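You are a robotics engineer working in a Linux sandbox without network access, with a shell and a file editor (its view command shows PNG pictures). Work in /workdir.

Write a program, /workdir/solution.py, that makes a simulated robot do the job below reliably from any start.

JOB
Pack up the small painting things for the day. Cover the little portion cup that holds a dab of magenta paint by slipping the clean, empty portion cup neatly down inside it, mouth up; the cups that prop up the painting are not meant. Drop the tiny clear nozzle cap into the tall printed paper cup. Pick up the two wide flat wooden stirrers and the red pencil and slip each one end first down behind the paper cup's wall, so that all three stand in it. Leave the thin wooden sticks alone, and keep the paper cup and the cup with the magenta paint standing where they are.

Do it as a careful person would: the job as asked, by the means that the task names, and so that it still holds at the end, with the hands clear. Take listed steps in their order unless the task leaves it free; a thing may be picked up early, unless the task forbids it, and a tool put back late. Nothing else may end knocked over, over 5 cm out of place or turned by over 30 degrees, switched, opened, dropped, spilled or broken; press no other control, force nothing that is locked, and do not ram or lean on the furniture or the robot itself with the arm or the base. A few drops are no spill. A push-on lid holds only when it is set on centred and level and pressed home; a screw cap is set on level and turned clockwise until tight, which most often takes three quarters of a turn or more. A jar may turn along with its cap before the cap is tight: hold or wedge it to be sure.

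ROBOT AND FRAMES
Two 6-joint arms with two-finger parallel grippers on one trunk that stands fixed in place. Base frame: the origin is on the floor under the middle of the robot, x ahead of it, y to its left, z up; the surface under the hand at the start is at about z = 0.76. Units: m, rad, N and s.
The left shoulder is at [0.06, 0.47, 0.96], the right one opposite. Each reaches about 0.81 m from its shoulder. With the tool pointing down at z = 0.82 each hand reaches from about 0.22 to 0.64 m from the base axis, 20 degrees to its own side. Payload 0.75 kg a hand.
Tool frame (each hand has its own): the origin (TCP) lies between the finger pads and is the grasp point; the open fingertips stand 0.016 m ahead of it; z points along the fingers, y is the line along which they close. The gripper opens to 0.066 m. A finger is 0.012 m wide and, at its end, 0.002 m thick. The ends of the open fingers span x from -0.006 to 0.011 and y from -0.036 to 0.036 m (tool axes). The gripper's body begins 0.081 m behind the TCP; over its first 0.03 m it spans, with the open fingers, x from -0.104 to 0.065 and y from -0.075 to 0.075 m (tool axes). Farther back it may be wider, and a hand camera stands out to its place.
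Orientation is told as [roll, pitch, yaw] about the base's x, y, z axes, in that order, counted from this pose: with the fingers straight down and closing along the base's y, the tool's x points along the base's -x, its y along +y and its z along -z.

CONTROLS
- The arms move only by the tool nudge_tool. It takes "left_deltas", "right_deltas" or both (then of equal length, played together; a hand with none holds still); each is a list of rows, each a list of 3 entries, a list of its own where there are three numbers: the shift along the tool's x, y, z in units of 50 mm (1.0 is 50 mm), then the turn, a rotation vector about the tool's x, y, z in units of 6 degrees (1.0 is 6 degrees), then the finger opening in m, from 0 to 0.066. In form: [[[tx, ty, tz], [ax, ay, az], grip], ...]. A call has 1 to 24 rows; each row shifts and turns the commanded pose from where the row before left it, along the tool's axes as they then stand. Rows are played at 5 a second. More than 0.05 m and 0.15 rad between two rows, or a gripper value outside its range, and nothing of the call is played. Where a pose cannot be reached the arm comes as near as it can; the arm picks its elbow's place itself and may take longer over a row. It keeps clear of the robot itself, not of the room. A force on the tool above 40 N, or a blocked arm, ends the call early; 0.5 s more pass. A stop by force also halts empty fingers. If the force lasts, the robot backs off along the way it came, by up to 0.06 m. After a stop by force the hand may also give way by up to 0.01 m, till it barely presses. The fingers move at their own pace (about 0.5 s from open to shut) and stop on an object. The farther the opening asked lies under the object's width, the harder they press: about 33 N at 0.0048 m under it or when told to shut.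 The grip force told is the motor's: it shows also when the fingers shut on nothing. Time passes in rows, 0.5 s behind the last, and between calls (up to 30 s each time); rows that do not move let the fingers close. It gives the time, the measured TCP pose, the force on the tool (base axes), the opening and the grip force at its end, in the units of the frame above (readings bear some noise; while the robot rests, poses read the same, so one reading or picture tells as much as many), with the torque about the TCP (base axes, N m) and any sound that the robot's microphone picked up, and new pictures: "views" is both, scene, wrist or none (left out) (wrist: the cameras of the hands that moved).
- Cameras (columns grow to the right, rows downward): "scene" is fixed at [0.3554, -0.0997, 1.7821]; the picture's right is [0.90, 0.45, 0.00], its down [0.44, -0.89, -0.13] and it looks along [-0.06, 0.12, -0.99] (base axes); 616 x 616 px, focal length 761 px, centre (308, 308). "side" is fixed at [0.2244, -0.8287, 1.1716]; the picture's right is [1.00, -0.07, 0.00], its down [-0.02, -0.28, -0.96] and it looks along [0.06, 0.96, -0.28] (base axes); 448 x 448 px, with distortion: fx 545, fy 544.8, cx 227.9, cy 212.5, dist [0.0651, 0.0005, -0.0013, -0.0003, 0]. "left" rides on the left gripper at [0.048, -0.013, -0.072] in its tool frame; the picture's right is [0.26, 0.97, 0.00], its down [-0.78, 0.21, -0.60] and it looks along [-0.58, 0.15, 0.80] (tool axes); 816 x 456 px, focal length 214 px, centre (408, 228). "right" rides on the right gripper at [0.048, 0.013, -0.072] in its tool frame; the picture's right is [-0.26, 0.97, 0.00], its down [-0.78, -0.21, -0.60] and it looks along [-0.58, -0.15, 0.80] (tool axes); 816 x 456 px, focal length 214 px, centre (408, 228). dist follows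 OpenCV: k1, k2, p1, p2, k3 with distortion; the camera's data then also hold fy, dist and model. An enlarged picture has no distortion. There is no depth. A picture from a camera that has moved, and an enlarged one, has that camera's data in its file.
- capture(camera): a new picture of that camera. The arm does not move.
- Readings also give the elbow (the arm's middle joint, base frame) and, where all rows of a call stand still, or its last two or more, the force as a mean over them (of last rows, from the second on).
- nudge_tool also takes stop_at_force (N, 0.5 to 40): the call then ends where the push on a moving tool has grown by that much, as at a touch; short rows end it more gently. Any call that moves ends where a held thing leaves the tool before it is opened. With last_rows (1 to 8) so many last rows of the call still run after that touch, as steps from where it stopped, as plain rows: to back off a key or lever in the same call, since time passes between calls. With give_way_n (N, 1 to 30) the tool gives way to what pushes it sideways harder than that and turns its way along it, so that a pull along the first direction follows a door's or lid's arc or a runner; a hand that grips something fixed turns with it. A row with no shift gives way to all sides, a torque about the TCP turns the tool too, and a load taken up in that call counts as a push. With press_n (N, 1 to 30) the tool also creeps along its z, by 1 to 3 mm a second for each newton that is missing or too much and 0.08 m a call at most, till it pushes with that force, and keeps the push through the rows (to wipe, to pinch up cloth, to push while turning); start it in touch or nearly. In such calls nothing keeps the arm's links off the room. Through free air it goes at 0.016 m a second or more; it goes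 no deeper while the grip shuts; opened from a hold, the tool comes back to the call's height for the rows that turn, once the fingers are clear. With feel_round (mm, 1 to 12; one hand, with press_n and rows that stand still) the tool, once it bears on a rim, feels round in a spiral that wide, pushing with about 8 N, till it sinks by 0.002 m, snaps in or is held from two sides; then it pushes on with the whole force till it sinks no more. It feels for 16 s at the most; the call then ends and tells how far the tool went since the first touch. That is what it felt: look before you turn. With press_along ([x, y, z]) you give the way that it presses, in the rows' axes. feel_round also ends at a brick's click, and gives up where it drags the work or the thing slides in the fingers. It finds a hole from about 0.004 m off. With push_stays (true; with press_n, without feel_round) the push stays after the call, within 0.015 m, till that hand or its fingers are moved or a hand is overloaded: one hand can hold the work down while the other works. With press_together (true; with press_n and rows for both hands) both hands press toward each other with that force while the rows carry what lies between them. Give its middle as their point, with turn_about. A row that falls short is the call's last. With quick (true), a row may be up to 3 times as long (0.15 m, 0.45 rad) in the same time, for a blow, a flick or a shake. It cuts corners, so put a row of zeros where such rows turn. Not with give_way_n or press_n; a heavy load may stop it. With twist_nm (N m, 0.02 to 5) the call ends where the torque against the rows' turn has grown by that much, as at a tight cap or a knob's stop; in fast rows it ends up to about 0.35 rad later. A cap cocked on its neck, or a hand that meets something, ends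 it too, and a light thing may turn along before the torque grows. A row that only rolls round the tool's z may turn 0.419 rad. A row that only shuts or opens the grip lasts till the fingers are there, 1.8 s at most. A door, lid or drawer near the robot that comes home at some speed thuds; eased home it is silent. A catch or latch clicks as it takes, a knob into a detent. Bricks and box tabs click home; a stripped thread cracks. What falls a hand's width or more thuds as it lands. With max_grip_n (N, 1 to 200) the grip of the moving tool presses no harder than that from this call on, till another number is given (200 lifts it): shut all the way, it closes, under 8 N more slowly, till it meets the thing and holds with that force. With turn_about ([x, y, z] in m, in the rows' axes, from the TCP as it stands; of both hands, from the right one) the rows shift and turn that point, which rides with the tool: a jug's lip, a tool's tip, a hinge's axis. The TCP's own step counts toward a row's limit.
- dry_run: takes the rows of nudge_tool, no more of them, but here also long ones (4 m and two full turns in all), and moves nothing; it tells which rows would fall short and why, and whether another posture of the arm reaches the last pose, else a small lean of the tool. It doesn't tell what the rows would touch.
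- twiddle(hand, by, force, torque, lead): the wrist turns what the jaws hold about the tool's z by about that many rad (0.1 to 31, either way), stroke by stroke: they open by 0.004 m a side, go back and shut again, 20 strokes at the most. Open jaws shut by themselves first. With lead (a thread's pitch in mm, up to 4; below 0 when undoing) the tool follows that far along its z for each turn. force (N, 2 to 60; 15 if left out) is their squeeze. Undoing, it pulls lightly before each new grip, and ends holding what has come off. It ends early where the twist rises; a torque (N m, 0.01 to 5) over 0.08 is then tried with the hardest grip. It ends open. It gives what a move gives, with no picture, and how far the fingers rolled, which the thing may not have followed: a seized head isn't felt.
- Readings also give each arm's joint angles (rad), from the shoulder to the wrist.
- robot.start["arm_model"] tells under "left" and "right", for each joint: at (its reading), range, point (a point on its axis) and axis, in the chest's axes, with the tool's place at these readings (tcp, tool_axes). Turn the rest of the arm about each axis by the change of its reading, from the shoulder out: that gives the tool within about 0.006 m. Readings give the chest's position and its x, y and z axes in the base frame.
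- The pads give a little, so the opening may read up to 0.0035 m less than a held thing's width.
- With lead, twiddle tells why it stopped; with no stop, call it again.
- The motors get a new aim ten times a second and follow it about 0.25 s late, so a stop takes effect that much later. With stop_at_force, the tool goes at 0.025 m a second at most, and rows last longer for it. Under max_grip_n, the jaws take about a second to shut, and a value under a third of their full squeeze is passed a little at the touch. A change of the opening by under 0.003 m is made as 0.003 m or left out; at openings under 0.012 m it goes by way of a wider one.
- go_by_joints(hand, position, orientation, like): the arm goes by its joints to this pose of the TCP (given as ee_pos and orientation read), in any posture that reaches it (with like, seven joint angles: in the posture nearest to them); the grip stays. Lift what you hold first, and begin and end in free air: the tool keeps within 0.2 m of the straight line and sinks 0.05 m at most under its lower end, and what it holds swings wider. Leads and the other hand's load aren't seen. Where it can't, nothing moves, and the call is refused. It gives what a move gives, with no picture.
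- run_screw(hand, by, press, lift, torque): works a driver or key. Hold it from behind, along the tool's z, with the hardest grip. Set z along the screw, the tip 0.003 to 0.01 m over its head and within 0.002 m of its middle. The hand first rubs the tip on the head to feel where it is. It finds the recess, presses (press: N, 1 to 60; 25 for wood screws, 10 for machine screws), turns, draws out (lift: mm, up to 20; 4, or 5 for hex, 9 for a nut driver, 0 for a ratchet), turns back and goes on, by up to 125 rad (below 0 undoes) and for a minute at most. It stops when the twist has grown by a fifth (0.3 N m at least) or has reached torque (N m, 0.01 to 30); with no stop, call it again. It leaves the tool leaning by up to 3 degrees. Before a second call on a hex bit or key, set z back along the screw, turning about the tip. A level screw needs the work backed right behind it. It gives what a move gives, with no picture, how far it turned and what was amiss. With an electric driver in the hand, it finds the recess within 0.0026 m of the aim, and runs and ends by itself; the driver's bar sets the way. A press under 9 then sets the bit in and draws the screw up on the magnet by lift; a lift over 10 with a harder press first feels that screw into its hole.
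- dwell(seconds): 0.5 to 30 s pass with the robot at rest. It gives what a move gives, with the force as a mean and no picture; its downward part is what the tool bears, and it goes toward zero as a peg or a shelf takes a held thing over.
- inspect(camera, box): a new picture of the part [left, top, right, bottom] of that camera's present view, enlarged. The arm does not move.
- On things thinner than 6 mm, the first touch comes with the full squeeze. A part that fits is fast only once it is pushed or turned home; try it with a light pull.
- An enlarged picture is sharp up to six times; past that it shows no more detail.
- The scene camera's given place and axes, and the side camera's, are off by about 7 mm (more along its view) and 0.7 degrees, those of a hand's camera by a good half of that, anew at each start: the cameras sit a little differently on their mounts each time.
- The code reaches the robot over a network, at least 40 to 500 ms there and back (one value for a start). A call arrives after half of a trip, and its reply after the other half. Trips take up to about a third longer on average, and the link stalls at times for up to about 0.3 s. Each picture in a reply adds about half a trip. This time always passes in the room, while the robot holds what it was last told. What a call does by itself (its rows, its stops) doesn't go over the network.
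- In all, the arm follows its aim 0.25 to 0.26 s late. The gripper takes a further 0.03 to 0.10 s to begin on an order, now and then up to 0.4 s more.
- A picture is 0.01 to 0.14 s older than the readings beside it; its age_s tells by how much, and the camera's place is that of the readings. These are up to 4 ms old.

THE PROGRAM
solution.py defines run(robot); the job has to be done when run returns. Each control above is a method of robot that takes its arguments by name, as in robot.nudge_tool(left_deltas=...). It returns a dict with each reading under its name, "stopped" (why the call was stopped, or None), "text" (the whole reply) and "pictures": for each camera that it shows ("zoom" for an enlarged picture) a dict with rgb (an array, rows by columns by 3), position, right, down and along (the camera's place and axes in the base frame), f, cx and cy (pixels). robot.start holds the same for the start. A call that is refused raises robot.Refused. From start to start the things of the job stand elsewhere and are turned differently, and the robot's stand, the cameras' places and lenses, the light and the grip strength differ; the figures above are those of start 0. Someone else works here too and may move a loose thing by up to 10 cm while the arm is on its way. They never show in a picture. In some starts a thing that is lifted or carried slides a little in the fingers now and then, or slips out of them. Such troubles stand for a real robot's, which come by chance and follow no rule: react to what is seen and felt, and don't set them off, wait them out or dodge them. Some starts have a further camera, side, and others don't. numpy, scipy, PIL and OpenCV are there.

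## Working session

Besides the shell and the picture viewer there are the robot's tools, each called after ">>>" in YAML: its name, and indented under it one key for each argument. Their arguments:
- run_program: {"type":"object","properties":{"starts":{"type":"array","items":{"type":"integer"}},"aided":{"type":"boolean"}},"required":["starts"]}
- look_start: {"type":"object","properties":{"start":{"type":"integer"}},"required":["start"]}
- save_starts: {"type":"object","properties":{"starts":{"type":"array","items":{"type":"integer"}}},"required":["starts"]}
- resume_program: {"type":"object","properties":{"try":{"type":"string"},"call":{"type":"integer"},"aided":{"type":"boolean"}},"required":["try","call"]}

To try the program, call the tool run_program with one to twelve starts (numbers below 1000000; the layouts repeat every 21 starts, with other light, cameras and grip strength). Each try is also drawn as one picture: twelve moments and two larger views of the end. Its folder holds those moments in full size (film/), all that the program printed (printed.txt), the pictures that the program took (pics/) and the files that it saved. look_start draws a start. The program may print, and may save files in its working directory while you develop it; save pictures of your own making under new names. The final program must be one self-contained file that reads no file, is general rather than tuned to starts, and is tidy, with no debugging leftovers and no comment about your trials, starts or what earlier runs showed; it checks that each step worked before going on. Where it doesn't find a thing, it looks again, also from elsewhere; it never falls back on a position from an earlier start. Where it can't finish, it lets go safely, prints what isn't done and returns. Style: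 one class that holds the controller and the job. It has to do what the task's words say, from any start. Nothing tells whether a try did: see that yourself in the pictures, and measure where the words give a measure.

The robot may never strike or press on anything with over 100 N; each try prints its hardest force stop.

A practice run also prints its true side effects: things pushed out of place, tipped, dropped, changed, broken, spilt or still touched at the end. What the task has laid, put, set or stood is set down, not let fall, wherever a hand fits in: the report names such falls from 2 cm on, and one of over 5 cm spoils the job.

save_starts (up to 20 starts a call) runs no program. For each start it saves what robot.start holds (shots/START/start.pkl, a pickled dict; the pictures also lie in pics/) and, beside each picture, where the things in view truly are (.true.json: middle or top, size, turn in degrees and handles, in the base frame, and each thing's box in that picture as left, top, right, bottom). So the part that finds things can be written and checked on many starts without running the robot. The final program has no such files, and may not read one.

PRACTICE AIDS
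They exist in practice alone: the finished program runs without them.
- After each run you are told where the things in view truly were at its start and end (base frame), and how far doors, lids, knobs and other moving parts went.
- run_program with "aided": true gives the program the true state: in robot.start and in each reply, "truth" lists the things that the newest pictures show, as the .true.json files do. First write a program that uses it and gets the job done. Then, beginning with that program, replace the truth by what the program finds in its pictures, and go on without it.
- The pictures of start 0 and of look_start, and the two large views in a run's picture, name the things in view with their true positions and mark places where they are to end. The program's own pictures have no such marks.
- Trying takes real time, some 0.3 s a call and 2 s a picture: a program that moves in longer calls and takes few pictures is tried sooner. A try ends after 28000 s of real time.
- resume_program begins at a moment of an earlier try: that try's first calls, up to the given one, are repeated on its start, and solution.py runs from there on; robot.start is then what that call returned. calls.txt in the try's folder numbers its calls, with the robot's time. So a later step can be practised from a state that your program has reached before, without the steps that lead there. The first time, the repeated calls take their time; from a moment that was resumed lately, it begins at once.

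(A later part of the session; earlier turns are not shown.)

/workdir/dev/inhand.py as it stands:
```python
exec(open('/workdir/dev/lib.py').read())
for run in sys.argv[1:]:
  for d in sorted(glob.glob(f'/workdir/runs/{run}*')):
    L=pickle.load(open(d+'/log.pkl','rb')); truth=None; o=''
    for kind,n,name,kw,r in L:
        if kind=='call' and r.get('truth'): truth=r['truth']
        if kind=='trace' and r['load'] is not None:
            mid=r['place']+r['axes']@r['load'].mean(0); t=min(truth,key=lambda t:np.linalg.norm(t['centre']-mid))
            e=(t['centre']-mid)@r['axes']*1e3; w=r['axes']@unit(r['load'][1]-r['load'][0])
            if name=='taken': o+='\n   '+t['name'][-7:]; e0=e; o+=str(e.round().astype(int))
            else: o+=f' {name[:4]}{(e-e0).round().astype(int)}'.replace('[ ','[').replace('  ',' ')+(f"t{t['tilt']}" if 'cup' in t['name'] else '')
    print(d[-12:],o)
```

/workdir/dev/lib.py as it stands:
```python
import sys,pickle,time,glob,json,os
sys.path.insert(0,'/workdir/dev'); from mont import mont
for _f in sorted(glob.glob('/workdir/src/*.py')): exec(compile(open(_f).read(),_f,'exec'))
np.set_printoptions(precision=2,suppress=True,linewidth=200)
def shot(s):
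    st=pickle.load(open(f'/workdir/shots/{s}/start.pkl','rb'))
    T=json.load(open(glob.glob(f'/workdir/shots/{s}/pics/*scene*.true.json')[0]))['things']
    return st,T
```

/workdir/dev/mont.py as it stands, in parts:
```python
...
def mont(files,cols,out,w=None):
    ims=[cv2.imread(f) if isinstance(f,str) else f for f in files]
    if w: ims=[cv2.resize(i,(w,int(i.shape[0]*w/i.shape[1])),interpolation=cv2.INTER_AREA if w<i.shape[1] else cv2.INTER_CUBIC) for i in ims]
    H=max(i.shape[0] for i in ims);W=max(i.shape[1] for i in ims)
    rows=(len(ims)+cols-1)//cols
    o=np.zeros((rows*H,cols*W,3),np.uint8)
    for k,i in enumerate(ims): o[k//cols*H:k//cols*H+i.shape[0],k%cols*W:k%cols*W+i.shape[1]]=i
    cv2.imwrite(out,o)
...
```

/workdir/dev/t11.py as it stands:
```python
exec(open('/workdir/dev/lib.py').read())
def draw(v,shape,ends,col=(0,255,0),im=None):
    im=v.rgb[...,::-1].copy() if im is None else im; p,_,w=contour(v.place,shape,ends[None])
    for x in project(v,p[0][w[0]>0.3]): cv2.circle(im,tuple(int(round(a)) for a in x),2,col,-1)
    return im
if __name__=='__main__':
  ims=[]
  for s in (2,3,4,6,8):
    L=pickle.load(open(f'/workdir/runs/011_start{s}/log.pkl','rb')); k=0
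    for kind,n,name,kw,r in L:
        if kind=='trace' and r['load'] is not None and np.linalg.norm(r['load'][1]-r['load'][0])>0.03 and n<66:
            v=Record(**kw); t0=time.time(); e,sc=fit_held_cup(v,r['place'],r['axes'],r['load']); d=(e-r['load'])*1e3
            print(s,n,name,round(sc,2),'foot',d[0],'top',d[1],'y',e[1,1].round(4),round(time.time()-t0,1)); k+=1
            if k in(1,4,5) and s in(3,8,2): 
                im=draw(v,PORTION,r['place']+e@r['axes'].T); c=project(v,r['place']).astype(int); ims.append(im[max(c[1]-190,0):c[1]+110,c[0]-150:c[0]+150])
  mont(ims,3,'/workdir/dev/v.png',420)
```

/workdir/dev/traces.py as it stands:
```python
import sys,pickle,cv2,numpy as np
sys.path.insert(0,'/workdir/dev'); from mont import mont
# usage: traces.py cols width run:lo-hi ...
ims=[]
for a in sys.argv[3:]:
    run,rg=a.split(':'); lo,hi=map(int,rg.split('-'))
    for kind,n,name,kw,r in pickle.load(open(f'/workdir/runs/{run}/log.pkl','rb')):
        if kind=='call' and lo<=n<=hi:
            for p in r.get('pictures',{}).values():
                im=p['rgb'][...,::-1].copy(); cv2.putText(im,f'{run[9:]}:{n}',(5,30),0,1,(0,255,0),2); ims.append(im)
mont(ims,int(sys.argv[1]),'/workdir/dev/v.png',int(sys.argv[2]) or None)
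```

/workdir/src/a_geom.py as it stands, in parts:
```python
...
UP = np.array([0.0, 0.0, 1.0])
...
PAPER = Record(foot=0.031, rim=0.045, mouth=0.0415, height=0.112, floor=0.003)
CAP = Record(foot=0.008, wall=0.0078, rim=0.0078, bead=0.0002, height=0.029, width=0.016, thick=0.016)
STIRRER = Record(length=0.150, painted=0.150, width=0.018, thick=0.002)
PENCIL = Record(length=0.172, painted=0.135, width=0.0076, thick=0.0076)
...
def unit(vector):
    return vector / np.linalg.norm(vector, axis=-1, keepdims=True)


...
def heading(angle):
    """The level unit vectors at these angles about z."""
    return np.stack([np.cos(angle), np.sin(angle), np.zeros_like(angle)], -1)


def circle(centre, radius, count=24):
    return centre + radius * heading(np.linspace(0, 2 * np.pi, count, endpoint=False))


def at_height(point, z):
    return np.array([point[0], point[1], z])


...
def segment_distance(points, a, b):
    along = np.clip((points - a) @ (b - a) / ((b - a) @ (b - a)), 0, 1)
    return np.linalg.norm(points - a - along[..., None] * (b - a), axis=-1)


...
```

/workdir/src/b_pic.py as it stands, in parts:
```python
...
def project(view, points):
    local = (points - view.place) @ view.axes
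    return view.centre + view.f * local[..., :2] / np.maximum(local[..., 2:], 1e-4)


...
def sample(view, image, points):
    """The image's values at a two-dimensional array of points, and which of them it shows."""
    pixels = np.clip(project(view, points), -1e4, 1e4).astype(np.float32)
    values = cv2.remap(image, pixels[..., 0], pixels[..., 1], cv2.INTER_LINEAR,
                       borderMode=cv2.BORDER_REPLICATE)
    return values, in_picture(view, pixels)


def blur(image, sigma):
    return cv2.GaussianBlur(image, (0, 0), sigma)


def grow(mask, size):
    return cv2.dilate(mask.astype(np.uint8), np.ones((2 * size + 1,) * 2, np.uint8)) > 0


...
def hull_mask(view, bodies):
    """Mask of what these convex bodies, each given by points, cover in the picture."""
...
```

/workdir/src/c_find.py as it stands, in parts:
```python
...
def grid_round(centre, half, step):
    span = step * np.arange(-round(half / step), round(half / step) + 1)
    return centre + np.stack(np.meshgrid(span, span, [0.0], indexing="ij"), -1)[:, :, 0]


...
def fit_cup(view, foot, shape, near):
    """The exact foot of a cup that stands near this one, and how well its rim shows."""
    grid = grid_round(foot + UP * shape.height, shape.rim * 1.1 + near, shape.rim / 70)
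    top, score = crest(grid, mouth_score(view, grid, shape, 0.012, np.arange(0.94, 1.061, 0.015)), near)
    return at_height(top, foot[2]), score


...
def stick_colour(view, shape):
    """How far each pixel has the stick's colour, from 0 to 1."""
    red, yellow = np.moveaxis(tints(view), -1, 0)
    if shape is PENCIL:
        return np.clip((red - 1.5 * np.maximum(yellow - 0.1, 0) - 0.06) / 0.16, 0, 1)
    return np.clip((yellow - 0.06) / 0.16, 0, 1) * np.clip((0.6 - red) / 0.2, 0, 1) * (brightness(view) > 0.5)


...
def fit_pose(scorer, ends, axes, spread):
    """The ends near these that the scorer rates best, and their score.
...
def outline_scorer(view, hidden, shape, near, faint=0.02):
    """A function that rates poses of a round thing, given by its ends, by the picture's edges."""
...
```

>>> run_program:
  starts: [1,6,8,9]
  aided: true

```text
start 1: the program ran to its end; ended at 417 s after 212 calls; force stops 0; side effects: none; picture: runs/012_start1/film.png
truly, at the start (base frame, m): clean portion cup middle [0.506, 0.09, 0.777], turned 102.0 degrees; clean portion cup middle [0.401, 0.095, 0.777], turned 145.0 degrees; nozzle cap middle [0.368, -0.089, 0.775], turned 111.0 degrees; paper cup middle [0.506, -0.004, 0.816], turned 7.0 degrees; wide stirrer middle [0.484, 0.214, 0.761], turned 12.0 degrees; wide stirrer middle [0.44, 0.17, 0.761], turned 0.0 degrees; pencil middle [0.498, -0.12, 0.764], turned -154.0 degrees
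truly, at the end (base frame, m): clean portion cup middle [0.401, 0.095, 0.799], turned 101.0 degrees; clean portion cup middle [0.401, 0.095, 0.777], turned 145.0 degrees; nozzle cap middle [0.503, -0.007, 0.772], turned -47.0 degrees; paper cup middle [0.506, -0.004, 0.816], turned 7.0 degrees; wide stirrer middle [0.511, 0.027, 0.838], turned -98.0 degrees; wide stirrer middle [0.511, -0.035, 0.838], turned 94.0 degrees; pencil middle [0.473, -0.004, 0.85], turned -175.0 degrees; lid middle [0.65, -0.4, 0.842], turned -90.0 degrees

start 6: the program ran to its end; ended at 735 s after 548 calls; force stops 0; side effects: none; picture: runs/012_start6/film.png
truly, at the start (base frame, m): clean portion cup middle [0.442, -0.007, 0.777], turned -54.0 degrees; clean portion cup middle [0.337, 0.005, 0.777], turned 97.0 degrees; nozzle cap middle [0.295, -0.18, 0.775], turned -62.0 degrees; paper cup middle [0.421, -0.106, 0.816], turned 6.0 degrees; wide stirrer middle [0.43, 0.136, 0.761], turned 177.0 degrees; wide stirrer middle [0.39, 0.07, 0.761], turned 0.0 degrees; pencil middle [0.461, -0.22, 0.764], turned 25.0 degrees; lid middle [0.6, -0.5, 0.842], turned -90.0 degrees; small riser cup middle [0.676, -0.095, 0.78], turned -90.0 degrees; stir stick middle [0.741, -0.27, 0.824], turned -99.0 degrees
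truly, at the end (base frame, m): clean portion cup middle [0.337, 0.007, 0.799], turned -55.0 degrees; clean portion cup middle [0.337, 0.007, 0.777], turned 97.0 degrees; nozzle cap middle [0.338, -0.255, 0.768], turned -145.0 degrees; paper cup middle [0.421, -0.106, 0.816], turned 6.0 degrees; wide stirrer middle [0.428, -0.074, 0.839], turned 68.0 degrees; wide stirrer middle [0.433, -0.131, 0.836], turned -49.0 degrees; pencil middle [0.446, -0.116, 0.846], turned -17.0 degrees; black paint tub middle [0.6, -0.5, 0.803], turned -90.0 degrees
Retrying: the nozzle cap is not where it was.
Retrying: no nozzle cap is to be seen.
Retrying: no nozzle cap is to be seen.
Retrying: no nozzle cap is to be seen.
Retrying: no nozzle cap is to be seen.
Not done: the nozzle cap is not packed.

start 8: the program ran to its end; ended at 483 s after 265 calls; force stops 0; side effects: none; picture: runs/012_start8/film.png
truly, at the start (base frame, m): clean portion cup middle [0.46, 0.039, 0.777], turned 37.0 degrees; clean portion cup middle [0.333, 0.06, 0.777], turned -8.0 degrees; nozzle cap middle [0.322, -0.161, 0.775], turned 153.0 degrees; paper cup middle [0.47, -0.06, 0.816], turned -90.0 degrees; wide stirrer middle [0.448, 0.19, 0.761], turned 165.0 degrees; wide stirrer middle [0.39, 0.12, 0.761], turned 0.0 degrees; pencil middle [0.45, -0.19, 0.764], turned -90.0 degrees
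truly, at the end (base frame, m): clean portion cup middle [0.332, 0.061, 0.799], turned 37.0 degrees; clean portion cup middle [0.332, 0.061, 0.777], turned -10.0 degrees; nozzle cap middle [0.478, -0.056, 0.772], turned 75.0 degrees; paper cup middle [0.47, -0.06, 0.816], turned -90.0 degrees; wide stirrer middle [0.443, -0.046, 0.838], turned 162.0 degrees; wide stirrer middle [0.497, -0.058, 0.847], turned -7.0 degrees; pencil middle [0.477, -0.092, 0.85], turned -81.0 degrees; lid middle [0.6, -0.45, 0.842], turned -90.0 degrees; black paint tub middle [0.6, -0.45, 0.803], turned -90.0 degrees
Retrying: the nozzle cap is not where it was.
Retrying: the left arm stopped: stopped in row 5 (left hand): the held thing left the tool; the commanded pose is now the measured one.

start 9: the program ran to its end; ended at 442 s after 271 calls; force stops 0; side effects: none; picture: runs/012_start9/film.png
truly, at the start (base frame, m): clean portion cup middle [0.384, 0.042, 0.777], turned 137.0 degrees; clean portion cup middle [0.29, 0.026, 0.777], turned 24.0 degrees; nozzle cap middle [0.238, -0.091, 0.775], turned 147.0 degrees; paper cup middle [0.42, -0.06, 0.816], turned -90.0 degrees; wide stirrer middle [0.4, 0.17, 0.761], turned 0.0 degrees; wide stirrer middle [0.34, 0.12, 0.761], turned 0.0 degrees; pencil middle [0.4, -0.199, 0.764], turned 144.0 degrees; small riser cup middle [0.626, -0.045, 0.78], turned -90.0 degrees
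truly, at the end (base frame, m): clean portion cup middle [0.29, 0.025, 0.799], turned 139.0 degrees; clean portion cup middle [0.29, 0.025, 0.777], turned 24.0 degrees; nozzle cap middle [0.421, -0.059, 0.78], turned 146.0 degrees; paper cup middle [0.42, -0.06, 0.816], turned -90.0 degrees; wide stirrer middle [0.391, -0.051, 0.838], turned 162.0 degrees; wide stirrer middle [0.409, -0.091, 0.839], turned -114.0 degrees; pencil middle [0.424, -0.092, 0.849], turned 109.0 degrees; lid middle [0.55, -0.45, 0.842], turned -90.0 degrees
```

```bash
cd /workdir; for s in 1 6 8 9; do echo == $s; grep -E "aim|nested|MISHAP|STOPPED|plan|find_again (noz|clean)" runs/012_start$s/out.txt | cut -c1-170; done; python3 dev/inhand.py 012
```

```text
== 1
[34] plan -0.021 left [ 0.09 -0.15 -0.98] [-0.49  0.85 -0.17]
[38] find_again clean cup 0.988 [[-1.08  0.82] [-1.08  0.82]]
[40] find_again clean cup 0.978 [[-0.77  0.24] [-0.77  0.24]]
[48] aim 0.753 0.674 [[-1.31 -0.05  0.62] [-1.06 -0.06  0.58]] [ 0.29 -0.38  0.17] [ 11.93 -18.13  11.81]
[51] aim 0.771 0.443 [[ 0.    0.02 -0.04] [-0.01 -0.02 -0.04]] [-0.34  0.42 -0.02] [ 0.37 -0.23  5.59]
[54] aim 0.765 0.444 [[-0.2  -0.08  0.09] [-0.05 -0.05  0.07]] [ 0.11  0.15 -0.07] [-0.07 -0.06  1.01]
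[61] nested 0.863 [[ 0.36 -0.9  -1.1 ] [-0.21 -0.44 -1.11]]
[71] find_again nozzle cap 0.718 [[-0.74 -0.05] [-0.74 -0.05]]
[73] find_again nozzle cap 0.647 [[-0.04  0.54] [-0.04  0.54]]
[101] plan -0.586 left 0 1 0.209
[137] plan -0.636 left 0 1 0.209
[173] plan -0.872 right 0 -1 0.0
== 6
[36] plan -0.041 left [ 0.13 -0.22 -0.97] [-0.48  0.84 -0.26]
[40] find_again clean cup 0.991 [[-0.53  0.66] [-0.53  0.66]]
[42] find_again clean cup 0.983 [[-0.39  0.13] [-0.39  0.13]]
[49] aim 0.717 0.666 [[-0.85 -0.01  0.15] [-0.5  -0.02  0.06]] [ 0.28 -0.34  0.49] [ 11.38 -18.54  11.63]
[56] aim 0.687 0.43 [[-0.13 -0.12  0.14] [ 0.04 -0.1   0.09]] [-0.1   0.59 -0.11] [-0.76 -0.77  6.81]
[63] aim 0.674 0.438 [[-0.12 -0.03  0.07] [-0.08  0.02  0.06]] [-0.26  0.23 -0.04] [-0.54 -0.99 -1.22]
[70] aim 0.702 0.481 [[-0.04 -0.01 -0.04] [-0.05 -0.02 -0.03]] [ 0.61 -0.21  0.09] [0.34 0.82 3.36]
[80] nested 0.785 [[ 1.68 -0.26 -1.81] [ 0.4   0.71 -1.85]]
[90] find_again nozzle cap 0.586 [[0.16 0.35] [0.16 0.35]]
[92] find_again nozzle cap 0.135 [[-4.45 -1.89] [-4.45 -1.89]]
[92] MISHAP the nozzle cap is not where it was
[177] MISHAP no nozzle cap is to be seen
[257] MISHAP no nozzle cap is to be seen
[337] MISHAP no nozzle cap is to be seen
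[417] MISHAP no nozzle cap is to be seen
[423] plan -0.16 left 1 1 0.209
[466] plan -0.253 left 1 1 0.0
[507] plan -0.188 right 1 1 0.0
== 8
[34] plan -0.019 left [ 0.11 -0.13 -0.98] [-0.63  0.75 -0.17]
[38] find_again clean cup 0.987 [[-0.88  0.77] [-0.88  0.77]]
[40] find_again clean cup 0.985 [[ 0.37 -0.03] [ 0.37 -0.03]]
[52] aim 0.742 0.72 [[-0.49  0.   -0.12] [-0.12  0.01 -0.18]] [ 0.16 -0.13  0.12] [ 14.31 -17.54  12.81]
[55] aim 0.733 0.45 [[ 0.23  0.02 -0.23] [ 0.03 -0.01 -0.19]] [-1.41  1.36 -0.33] [ 1.92 -1.42  7.09]
[58] aim 0.744 0.349 [[-0.43 -0.    0.38] [-0.15  0.01  0.33]] [ 0.08  0.14 -0.1 ] [ 0.31 -1.04  1.52]
[66] nested 0.883 [[-0.06  0.11  0.09] [-0.28  0.38  0.09]]
[76] find_again nozzle cap 0.743 [[-0.43 -0.39] [-0.43 -0.39]]
[78] find_again nozzle cap 0.124 [[-4.15 -2.56] [-4.15 -2.56]]
[78] MISHAP the nozzle cap is not where it was
[89] find_again nozzle cap 0.857 [[-0.02 -0.7 ] [-0.02 -0.7 ]]
[91] find_again nozzle cap 0.739 [[-0.4   0.69] [-0.4   0.69]]
[114] plan -0.868 left 1 1 0.209
[134] STOPPED stopped in row 5 (left hand): the held thing left the tool; the commanded pose is now the measured one
[134] MISHAP the left arm stopped: stopped in row 5 (left hand): the held thing left the tool; the commanded pose is now the measured one
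[143] plan -0.768 left 1 -1 0.0
[186] plan -0.908 left 1 1 0.209
[223] plan -0.713 right 0 1 0.0
== 9
[42] plan -0.015 left [ 0.03 -0.08 -1.  ] [-0.34  0.94 -0.09]
[46] find_again clean cup 0.977 [[-1.02  0.68] [-1.02  0.68]]
[48] find_again clean cup 0.961 [[-0.11  0.16] [-0.11  0.16]]
[55] aim 0.65 0.583 [[-0.58 -0.13 -0.08] [-0.25 -0.11 -0.11]] [ 0.24 -0.28  0.33] [  8.02 -20.29  12.46]
[59] aim 0.699 0.415 [[-0.01 -0.08 -0.05] [ 0.02 -0.07 -0.06]] [-0.23  0.49  0.1 ] [-0.12 -0.95  5.94]
[66] aim 0.696 0.347 [[-0.24  0.03  0.1 ] [-0.02  0.03  0.08]] [ 0.13  0.11 -0.06] [ 0.4   0.88 -1.35]
[73] nested 0.803 [[ 0.65 -1.76 -0.64] [-0.25 -1.16 -0.66]]
[131] find_again nozzle cap 0.805 [[-0.6  -1.08] [-0.6  -1.08]]
[133] find_again nozzle cap 0.627 [[0.65 0.38] [0.65 0.38]]
[155] plan -0.341 left 1 1 0.209
[193] plan -0.472 left 1 1 0.209
[231] plan -0.629 right 0 1 0.0
s/012_start1 
   ion cup[ 3 -2  0] lowe[1 0 -1]t1
   zle cap[-1 -2 -1] over[2 7 0] in[3 8 1]
   stirrer[-3 -4 -1] lift[-1 0 0] over[5 0 -2] in[5 1 -2]
   stirrer[-3 -4 -1] lift[-1 0 -1] over[4 0 -2] in[3 1 -2]
   pencil[-1  3  0] lift[0 1 0] over[0 -6 3] in[-1 -7 4]
s/012_start6 
   ion cup[-6  6  2] lowe[1 0 -1]t3
   stirrer[9 1 2] lift[0 0 1] over[-6 6 -1] in[-6 7 -1]
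   stirrer[-8 -2  0] lift[1 0 1] over[9 3 6] in[8 4 7]
   pencil[ 1 -5  0] lift[1 1 0] over[5 4 6] in[5 4 6]
s/012_start8 
   ion cup[-2  0  1] lowe[1 0 -1]t0
   zle cap[1 0 0] over[0 1 0] in[0 0 0]
   stirrer[0 1 0]
   stirrer[ 0 -1  0] lift[0 0 0] over[0 -1 1] in[ 2  0 -10]
   stirrer[0 0 0] lift[-1 -1 4] over[-2 1 3] in[-1 0 3]
   pencil[7 0 0] lift[-1 0 -1] over[-1 -1 -1] in[-1 0 -1]
s/012_start9 
   ion cup[-4  0  1] lowe[1 1 0]t0
   zle cap[2 1 0] over[1 0 2] in[1 0 1]
   stirrer[-60  -2 -13] lift[0 0 0] over[0 3 2] in[95 3 1]t0
   stirrer[-2 -2  0] lift[0 0 1] over[2 1 2] in[2 0 1]
   pencil[-4  0  0] lift[0 0 0] over[1 -1 2] in[0 0 2]
```

```bash
cd /workdir; cat > dev/tl.py <<'E'
import sys,pickle,numpy as np
# timeline of the truth of one thing: tl.py run name lo hi
run,nm,lo,hi=sys.argv[1],sys.argv[2],int(sys.argv[3]),int(sys.argv[4]); last=None
for k,n,name,kw,r in pickle.load(open(f'/workdir/runs/{run}/log.pkl','rb')):
    if k=='call' and lo<=n<=hi and r.get('truth'):
        t=[(x['centre'],x['tilt']) for x in r['truth'] if nm in x['name']]
        if t and t!=last: print(n,name,r.get('time_s'),t); last=t
E
python3 dev/tl.py 012_start6 cap 0 100; python3 dev/tl.py 012_start8 cap 0 112;  python3 dev/tl.py 012_start9 cap 0 300; python3 dev/tl.py 012_start1 "portion" 0 45; sed -n '86,96p' runs/012_start6/calls.txt | cut -c1-100; python3 dev/traces.py 3 500 012_start6:88-101
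```

```text
1 go_by_joints 2.1 [([0.295, -0.18, 0.775], 0)]
91 nudge_tool 160.5 [([0.338, -0.255, 0.768], 89)]
92 inspect None [([0.341, -0.253, 0.768], 89)]
93 nudge_tool 161.6 [([0.338, -0.255, 0.768], 89)]
1 go_by_joints 2.1 [([0.322, -0.161, 0.775], 0)]
77 nudge_tool 151.9 [([0.368, -0.11, 0.775], 0)]
95 nudge_tool 189.3 [([0.368, -0.111, 0.775], 0)]
97 nudge_tool 191.8 [([0.367, -0.11, 0.832], 0)]
98 nudge_tool 195.5 [([0.482, -0.06, 0.904], 1)]
100 nudge_tool 198.7 [([0.483, -0.06, 0.852], 1)]
102 nudge_tool 200.3 [([0.483, -0.06, 0.78], 0)]
1 go_by_joints 2.1 [([0.238, -0.091, 0.775], 0)]
138 nudge_tool 217.7 [([0.238, -0.092, 0.832], 1)]
139 nudge_tool 221.4 [([0.42, -0.059, 0.903], 0)]
140 inspect None [([0.42, -0.059, 0.902], 0)]
141 nudge_tool 224.5 [([0.421, -0.059, 0.847], 0)]
143 nudge_tool 226.2 [([0.421, -0.059, 0.78], 0)]
1 go_by_joints 1.9 [([0.506, 0.09, 0.777], 0), ([0.401, 0.095, 0.777], 0)]
44 nudge_tool 104.9 [([0.506, 0.091, 0.823], 0), ([0.401, 0.095, 0.777], 0)]
45 nudge_tool 108.8 [([0.46, 0.07, 1.061], 24), ([0.401, 0.095, 0.777], 0)]
86 148.5 s inspect
87 153.2 s nudge_tool
88 157.3 s nudge_tool
89 157.4 s capture
90 157.9 s inspect
91 160.5 s nudge_tool
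92 160.6 s inspect
93 161.6 s nudge_tool
94 164.4 s nudge_tool
95 168.4 s nudge_tool
96 172.2 s nudge_tool
```

View /workdir/dev/v.png

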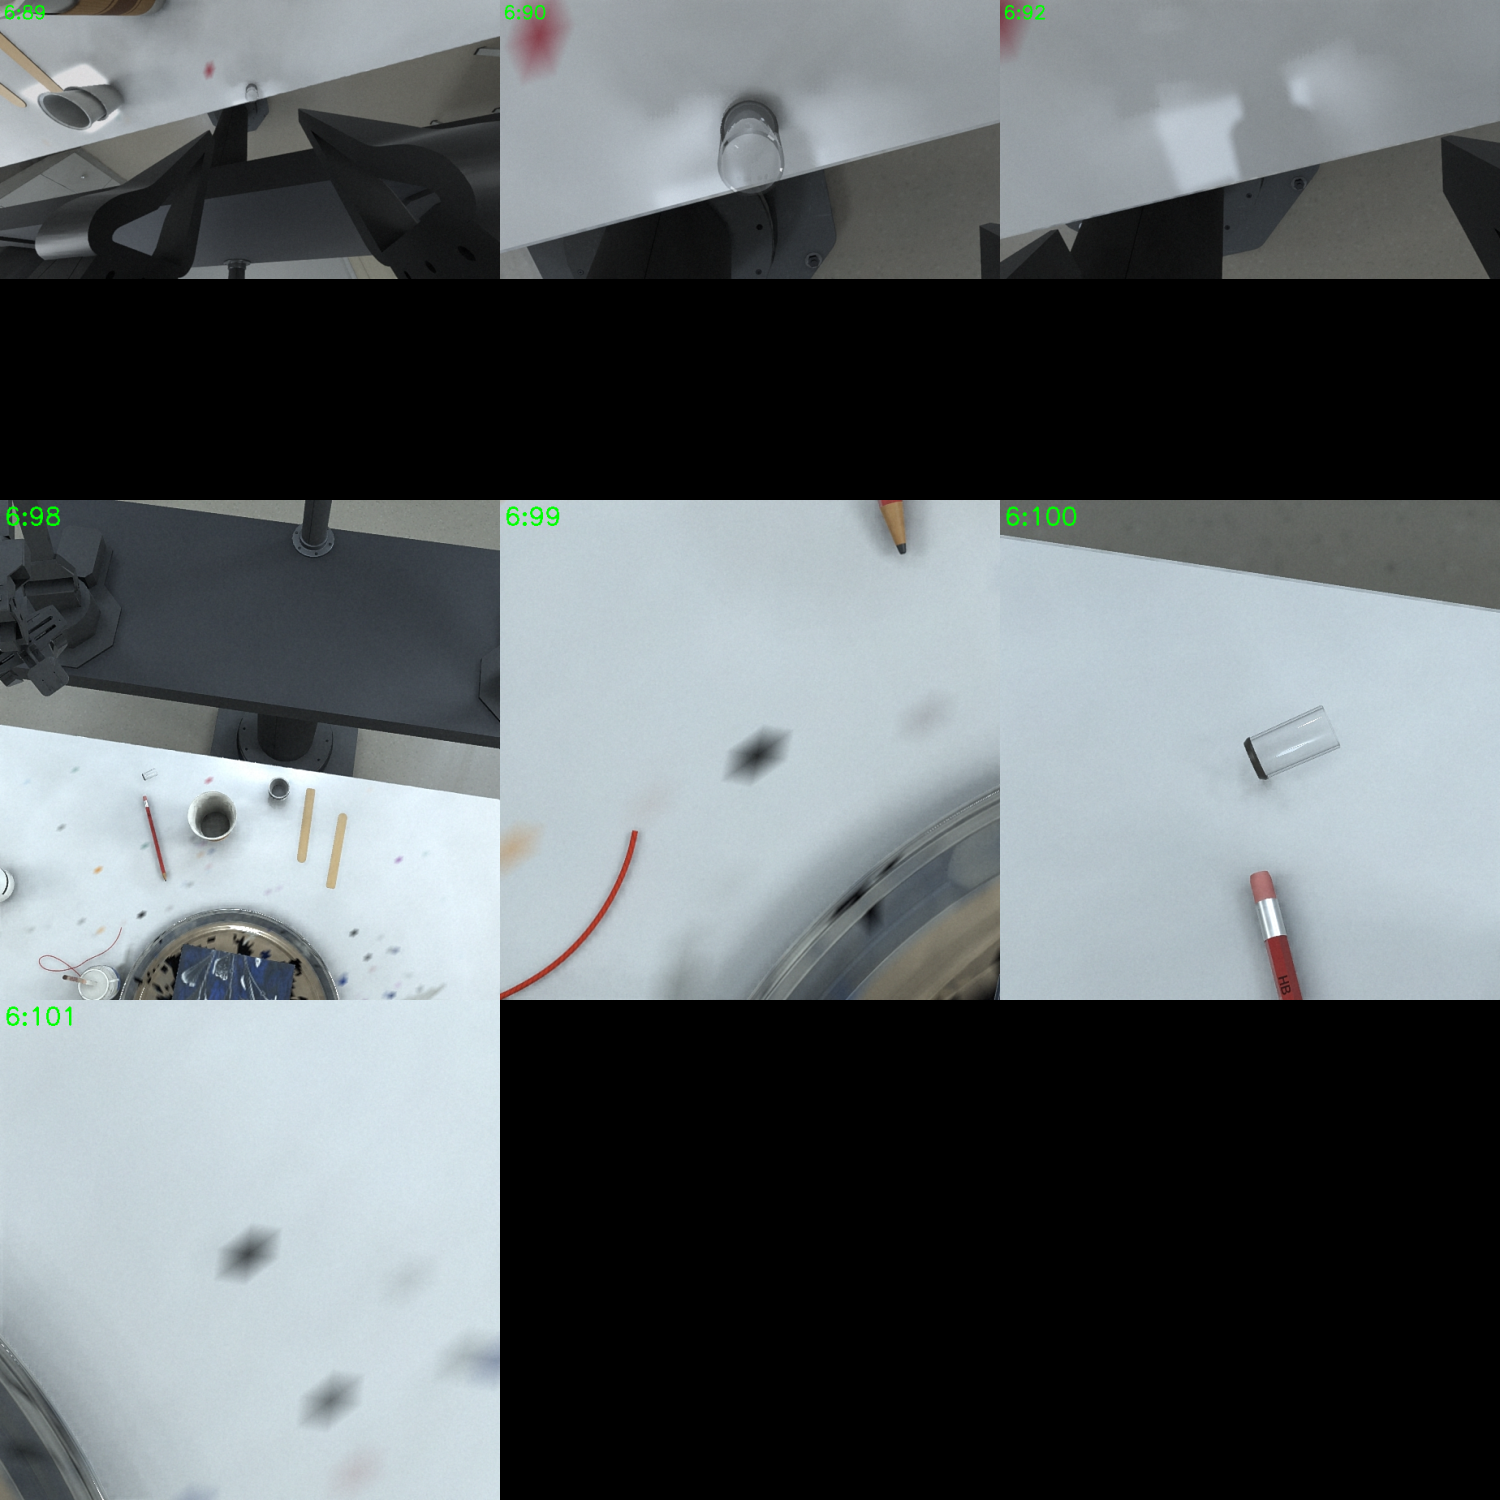

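```bash
cd /workdir; cat > dev/cups.py <<'E'
exec(open('/workdir/dev/lib.py').read())
# cups.py kind cols width run:k,k ...
kind0=sys.argv[1]; ims=[]
for a in sys.argv[4:]:
    run,ks=a.split(':'); E=[e for e in pickle.load(open(f'/workdir/runs/{run}/log.pkl','rb')) if e[0]==kind0]
    for k in map(int,ks.split(',')):
        _,n,tag,vs,r=E[k]
        for c in ('scene','left','right'):
            im=vs[c]['rgb'][...,::-1].copy(); h,w=im.shape[:2]; im=cv2.resize(im[:,(w-h)//2:(w+h)//2],(456,456)); cv2.putText(im,f'{run[9:]}:{n}{c[0]}',(5,30),0,1,(0,255,0),2); ims.append(im)
mont(ims,int(sys.argv[2]),'/workdir/dev/v.png',int(sys.argv[3]))
E
python3 dev/cups.py cup 6 290 012_start1:0,1,2,3 012_start8:0,4 012_start9:0,3
```

```text
(no output)
```

View /workdir/dev/v.png

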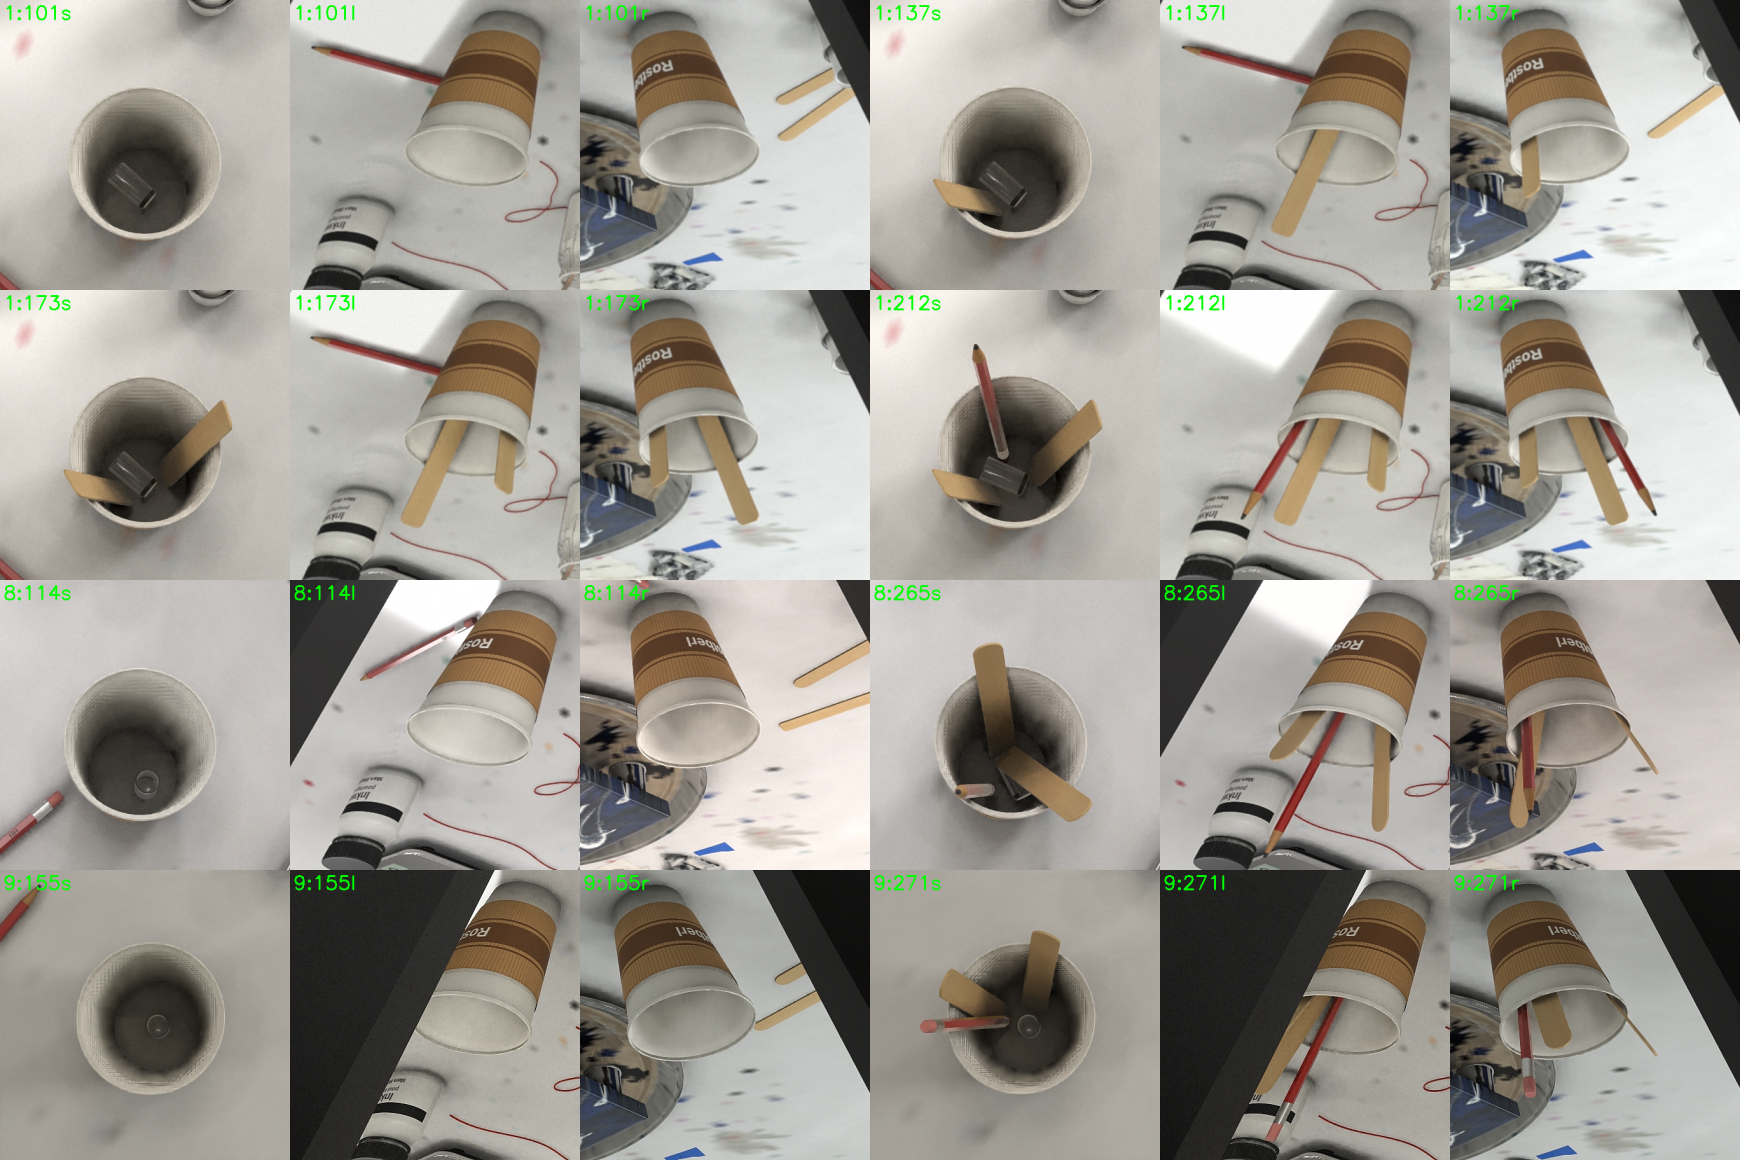

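```bash
cd /workdir; python3 dev/cups.py held 6 270 012_start1:0,1,2,3 012_start8:1,3
```

```text
(no output)
```

View /workdir/dev/v.png

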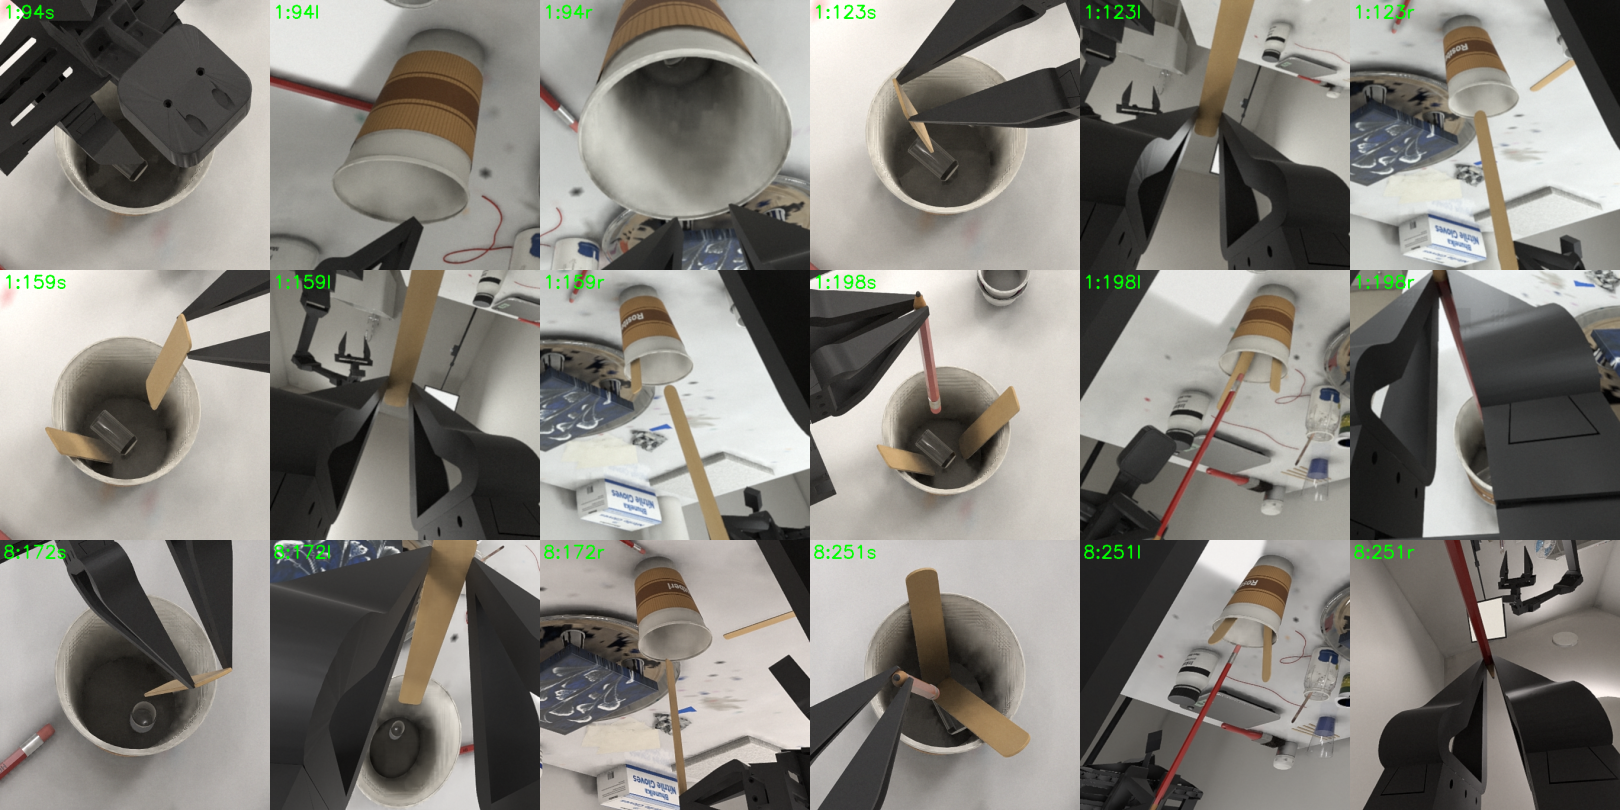

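```bash
cd /workdir; cat >> src/c_find.py <<'E'


def resting(shape, spots, yaws=None):
    """The ends of a round thing that stands at these spots or, given yaws, lies there on its side."""
    if yaws is None:
        return spots[:, None] + np.outer([0, shape.height], UP)
    slant = np.arctan2(shape.rim - shape.foot, shape.height)
    along = heading(yaws)[:, None] * np.array([[-0.5], [0.5]]) * shape.height * np.cos(slant)
    return spots[:, None] + along + np.outer([shape.foot, shape.rim], UP) * np.cos(slant)


def fit_round(view, hidden, shape, spot, near):
    """The ends of a round thing that stands or lies near a spot, and how well its outline shows."""
    scorer = outline_scorer(view, hidden, shape, spot)
    spots = grid_round(spot, near, 0.0012).reshape(-1, 3)
    spots = spots[np.linalg.norm(spots - spot, axis=1) <= near]
    fits = []
    for yaws in ([None], np.radians(np.arange(0, 180 if shape is CAP else 360, 7.5))):
        poses = [resting(shape, spots, None if yaw is None else np.full(len(spots), yaw)) for yaw in yaws]
        best = np.concatenate(poses)[np.concatenate([scorer(part, 0) for part in poses]).argmax()]
        fits.append(fit_pose(scorer, best, np.eye(3), [0.0012, 0.0012, 0.0003, 0.01, 0.01, 0.08]))
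    return max(fits, key=lambda fit: fit[1])


def stick_scorer(views, shape, shares, known=()):
    """A function that rates poses of a stick by its colour in several pictures at once.

    It looks at these shares of the way between the ends, except where the known sticks are.
    """
    fields = []
    for view in views:
        scale = view.f * 0.001 / ((view.target - view.place) @ view.axes[:, 2])
        colour = blur(stick_colour(view, shape), 0.4 * scale)
        wide = cv2.dilate(colour, np.ones((2 * round(1.5 * scale) + 1,) * 2))
        fields.append([0.6 * blur(wide, spread * scale) + 0.4 * blur(colour, 250 * shape.width * scale)
                       for spread in (2.5, 1.5, 1.0)])

    def score(ends, stage):
        points = ends[:, :1] + shares[:, None] * (ends[:, 1:] - ends[:, :1])
        values = np.array([sample(view, field[stage], points)[0] for view, field in zip(views, fields)])
        values = 0.7 * values.min(0) + 0.3 * values.mean(0)
        for other in known:
            values = values * (segment_distance(points, *other) > 0.008)
        return values.mean(1)
    return score


def find_standing(views, paper, shape, most):
    """The ends, foot first, of the sticks of this shape that stand in the paper cup."""
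    random = np.random.default_rng(0)
    count, found = 30000, []
    feet, leans = (centre + np.sqrt(random.uniform(low ** 2, high ** 2, (count, 1))) * heading(random.uniform(0, 2 * np.pi, count))
                   for centre, low, high in ((paper.ends[0] + UP * PAPER.floor, 0, PAPER.foot - 0.003),
                                             (paper.ends[1], 0.015, PAPER.mouth)))
    poses = np.stack([feet, feet + unit(leans - feet) * shape.length], 1)
    shares = np.linspace(0.095, 0.143, 13) / shape.length
    for _ in range(most):
        scorer = stick_scorer(views, shape, shares, found)
        ends, score = fit_pose(scorer, poses[scorer(poses, 0).argmax()], np.eye(3), [0.003, 0.003, 0.001, 0.04, 0.04, 0])
        found.append(ends); print('      ', round(score, 2), end='')
    return found
E
cat > dev/t14.py <<'E'
src=open('/workdir/dev/t11.py').read().split("if __name__")[0]; exec(src)
def true_ends(t):
    L=t['size'][0]; dz=t['foot_top_z'][1]-t['foot_top_z'][0]; c=np.array(t['centre']); return c
ims=[]
for d in sorted(glob.glob('/workdir/runs/%s*'%sys.argv[1])):
  for kind,n,tag,vs,r in pickle.load(open(d+'/log.pkl','rb')):
    if kind!='cup': continue
    paper=Record(ends=r['paper'],shape=PAPER); views=[Record(**vs[c],target=paper.ends[1]) for c in('scene','left','right')]
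    tp=[t for t in r['truth'] if t['name']=='paper cup'][0]; off=at_height(paper.ends[0]-tp['centre'],0)
    reg=[fit_cup(v,paper.ends[0],PAPER,0.012) for v in views]
    print(d[-7:],n,'reg',' '.join(f'{(f-paper.ends[0])[:2]*1e3}{s:.2f}' for f,s in reg))
    pics=[v.rgb[...,::-1].copy() for v in views]
    for shape,nm,most in((STIRRER,'wide stirrer',3),(PENCIL,'pencil',2)):
        T=[np.array(t['centre'])+off for t in r['truth'] if t['name']==nm and t['centre'][2]>0.8]; t0=time.time()
        F=find_standing(views,paper,shape,most)
        print('  n',len(T),*[(min((e.mean(0)-c for e in F),key=np.linalg.norm)*1e3).round() for c in T],round(time.time()-t0,1))
E
python3 dev/t14.py 012
```

```text
_start1 101 reg [0.54 0.2 ]0.87 [-0.29 -1.02]0.85 [1.71 2.34]0.89
       0.05       0.03       0.03  n 0 1.8
       0.01       0.01  n 0 0.7
_start1 137 reg [0.18 0.47]0.79 [-0.6  -0.78]0.83 [0.35 0.4 ]0.84
       0.73       0.65       0.57  n 1 [-4. -1. -0.] 1.7
       0.03       0.01  n 0 1.0
_start1 173 reg [0.1  0.52]0.74 [ 0.08 -1.97]0.73 [-0.63 -0.77]0.76
       0.74       0.74       0.67  n 2 [ 2. -6. -0.] [-5. -1. -0.] 1.4
       0.03       0.03  n 0 0.8
_start1 212 reg [0.07 0.47]0.70 [-0.02 -0.23]0.73 [1.19 0.04]0.72
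       0.76       0.73       0.69  n 2 [-0.  2. -0.] [-2.  3.  0.] 1.9
       0.8       0.22  n 1 [ 3. -0. -2.] 1.0
_start8 114 reg [ 0.88 -0.38]0.85 [ 2.04 -2.85]0.88 [2.53 1.48]0.91
       0.02       0.02       0.04  n 0 1.8
       0.01       0.01  n 0 0.8
_start8 143 reg [0.46 0.08]0.85 [ 5.23 -5.45]0.88 [-0.88 -0.85]0.93
       0.02       0.02       0.04  n 0 1.7
       0.01       0.01  n 0 0.8
_start8 186 reg [ 1.35 -1.36]0.77 [ 5.7  -6.24]0.85 [ 1.21 -1.1 ]0.86
       0.92       0.74       0.71  n 1 [ -5.  -1. -12.] 1.8
       0.01       0.01  n 0 0.9
_start8 223 reg [ 0.26 -0.03]0.71 [ 2.3  -3.05]0.75 [0.29 0.24]0.82
       0.92       0.78       0.71  n 2 [ 45. -16.  -5.] [ -0.  -4. -13.] 1.8
       0.02       0.02  n 0 0.8
_start8 265 reg [0.41 0.08]0.69 [ 2.12 -1.92]0.71 [2.26 1.24]0.82
       0.74       0.59       0.53  n 2 [ 1.  2. -1.] [ -4.  -1. -12.] 1.4
       0.79       0.18  n 1 [ 0. -0. -1.] 0.9
_start9 155 reg [ 0.56 -0.08]0.83 [-0.02 -0.75]0.71 [3.95 5.64]0.92
       0.04       0.03       0.03  n 0 1.8
       0.0       0.0  n 0 1.0
_start9 193 reg [0.44 0.29]0.78 [ 2.85 -5.92]0.61 [-0.65  2.58]0.90
       0.75       0.69       0.6  n 1 [ 2.  3. -2.] 1.8
       0.01       0.01  n 0 1.0
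_start9 231 reg [-0.07  0.28]0.71 [ 5.69 -4.39]0.66 [-1.05  2.8 ]0.89
       0.77       0.7       0.61  n 2 [ 11. -29.  -1.] [ 0.  3. -1.] 1.9
       0.01       0.01  n 0 1.0
_start9 271 reg [-0.14  0.29]0.66 [-0.52 -1.09]0.61 [1.27 3.14]0.82
       0.73       0.69       0.55  n 2 [ 3.  7. -1.] [-1.  1. -1.] 1.8
       0.8       0.42  n 1 [-1.  3. -1.] 1.0
```

```bash
cd /workdir; sed -i 's/segment_distance(points, \*other) > 0.008)/segment_distance(points, *other) > shape.width)/' src/c_find.py; python3 dev/t14.py 012 | grep -v reg | grep -v "n 0" ; cat > dev/t15.py <<'E'
src=open('/workdir/dev/t11.py').read().split("if __name__")[0]; exec(src)
ims=[]
for d in sorted(glob.glob('/workdir/runs/%s*'%sys.argv[1])):
  for kind,n,tag,vs,r in pickle.load(open(d+'/log.pkl','rb')):
    if kind!='cup': continue
    paper=Record(ends=r['paper'],shape=PAPER); v=Record(**vs['scene'])
    tp=[t for t in r['truth'] if t['name']=='paper cup'][0]; off=at_height(paper.ends[0]-tp['centre'],0)
    T=[t for t in r['truth'] if t['name']=='nozzle cap']
    hid=~hull_mask(v,[circle(paper.ends[1],PAPER.mouth-0.003)])|grow(stick_colour(v,STIRRER)+stick_colour(v,PENCIL)>0.7,4); t0=time.time()
    e,sc=fit_round(v,hid,CAP,paper.ends[0]+UP*PAPER.floor,0.022)
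    print(d[-7:],n,round(sc,2),'lying' if e[1,2]<0.78 else 'standing',T and ((e.mean(0)-off-T[0]['centre'])*1e3).round(),T and T[0]['tilt'],round(time.time()-t0,1))
    im=draw(v,CAP,e); c=project(v,paper.ends[0]).astype(int); ims.append(im[c[1]-130:c[1]+130,c[0]-130:c[0]+130])
mont(ims,7,'/workdir/dev/v.png',240)
E
python3 dev/t15.py 012
```

```text
       0.73       0.11       0.1  n 1 [-0.  6. -1.] 1.4
       0.74       0.74       0.2  n 2 [ 2. -6. -0.] [-1.  7. -0.] 1.4
       0.76       0.73       0.22  n 2 [ 3. -6. -0.] [-2.  3.  0.] 1.4
       0.8       0.32  n 1 [ 3. -0. -2.] 0.8
       0.92       0.18       0.11  n 1 [  3.  -4. -12.] 1.8
       0.92       0.52       0.16  n 2 [-2. -2. -1.] [ -0.  -4. -13.] 1.8
       0.74       0.53       0.14  n 2 [ 1.  2. -1.] [ -4.  -1. -12.] 1.7
       0.79       0.18  n 1 [ 0. -0. -1.] 0.7
       0.75       0.44       0.11  n 1 [-0. 10. -1.] 1.5
       0.77       0.35       0.32  n 2 [-1.  3. -2.] [ 3. 11. -1.] 1.6
       0.73       0.55       0.45  n 2 [ 3.  7. -1.] [-1. 10. -1.] 1.4
       0.8       0.54  n 1 [-1.  3. -1.] 0.7
_start1 101 0.42 lying [-10. -11.  -1.] 90 1.5
_start1 137 0.56 lying [-1. -0. -1.] 90 1.5
_start1 173 0.4 lying [14. 22. -1.] 90 1.6
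_start1 212 0.45 lying [-2.  0. -1.] 90 1.4
_start8 114 0.66 standing [-0.  1. -3.] 0 1.8
_start8 143 0.68 standing [-1.  1. -3.] 0 1.4
_start8 186 0.41 lying [-22. -14.  -1.] 90 1.4
_start8 223 0.38 lying [-29. -10.  -1.] 90 1.4
_start8 265 0.41 lying [-29. -11.  -1.] 90 1.4
_start9 155 0.79 standing [-1. -0. -2.] 0 1.7
_start9 193 0.8 standing [-1. -0. -2.] 0 1.8
_start9 231 0.75 standing [-1.  0. -3.] 0 1.8
_start9 271 0.75 standing [-1.  0. -2.] 0 1.9
```

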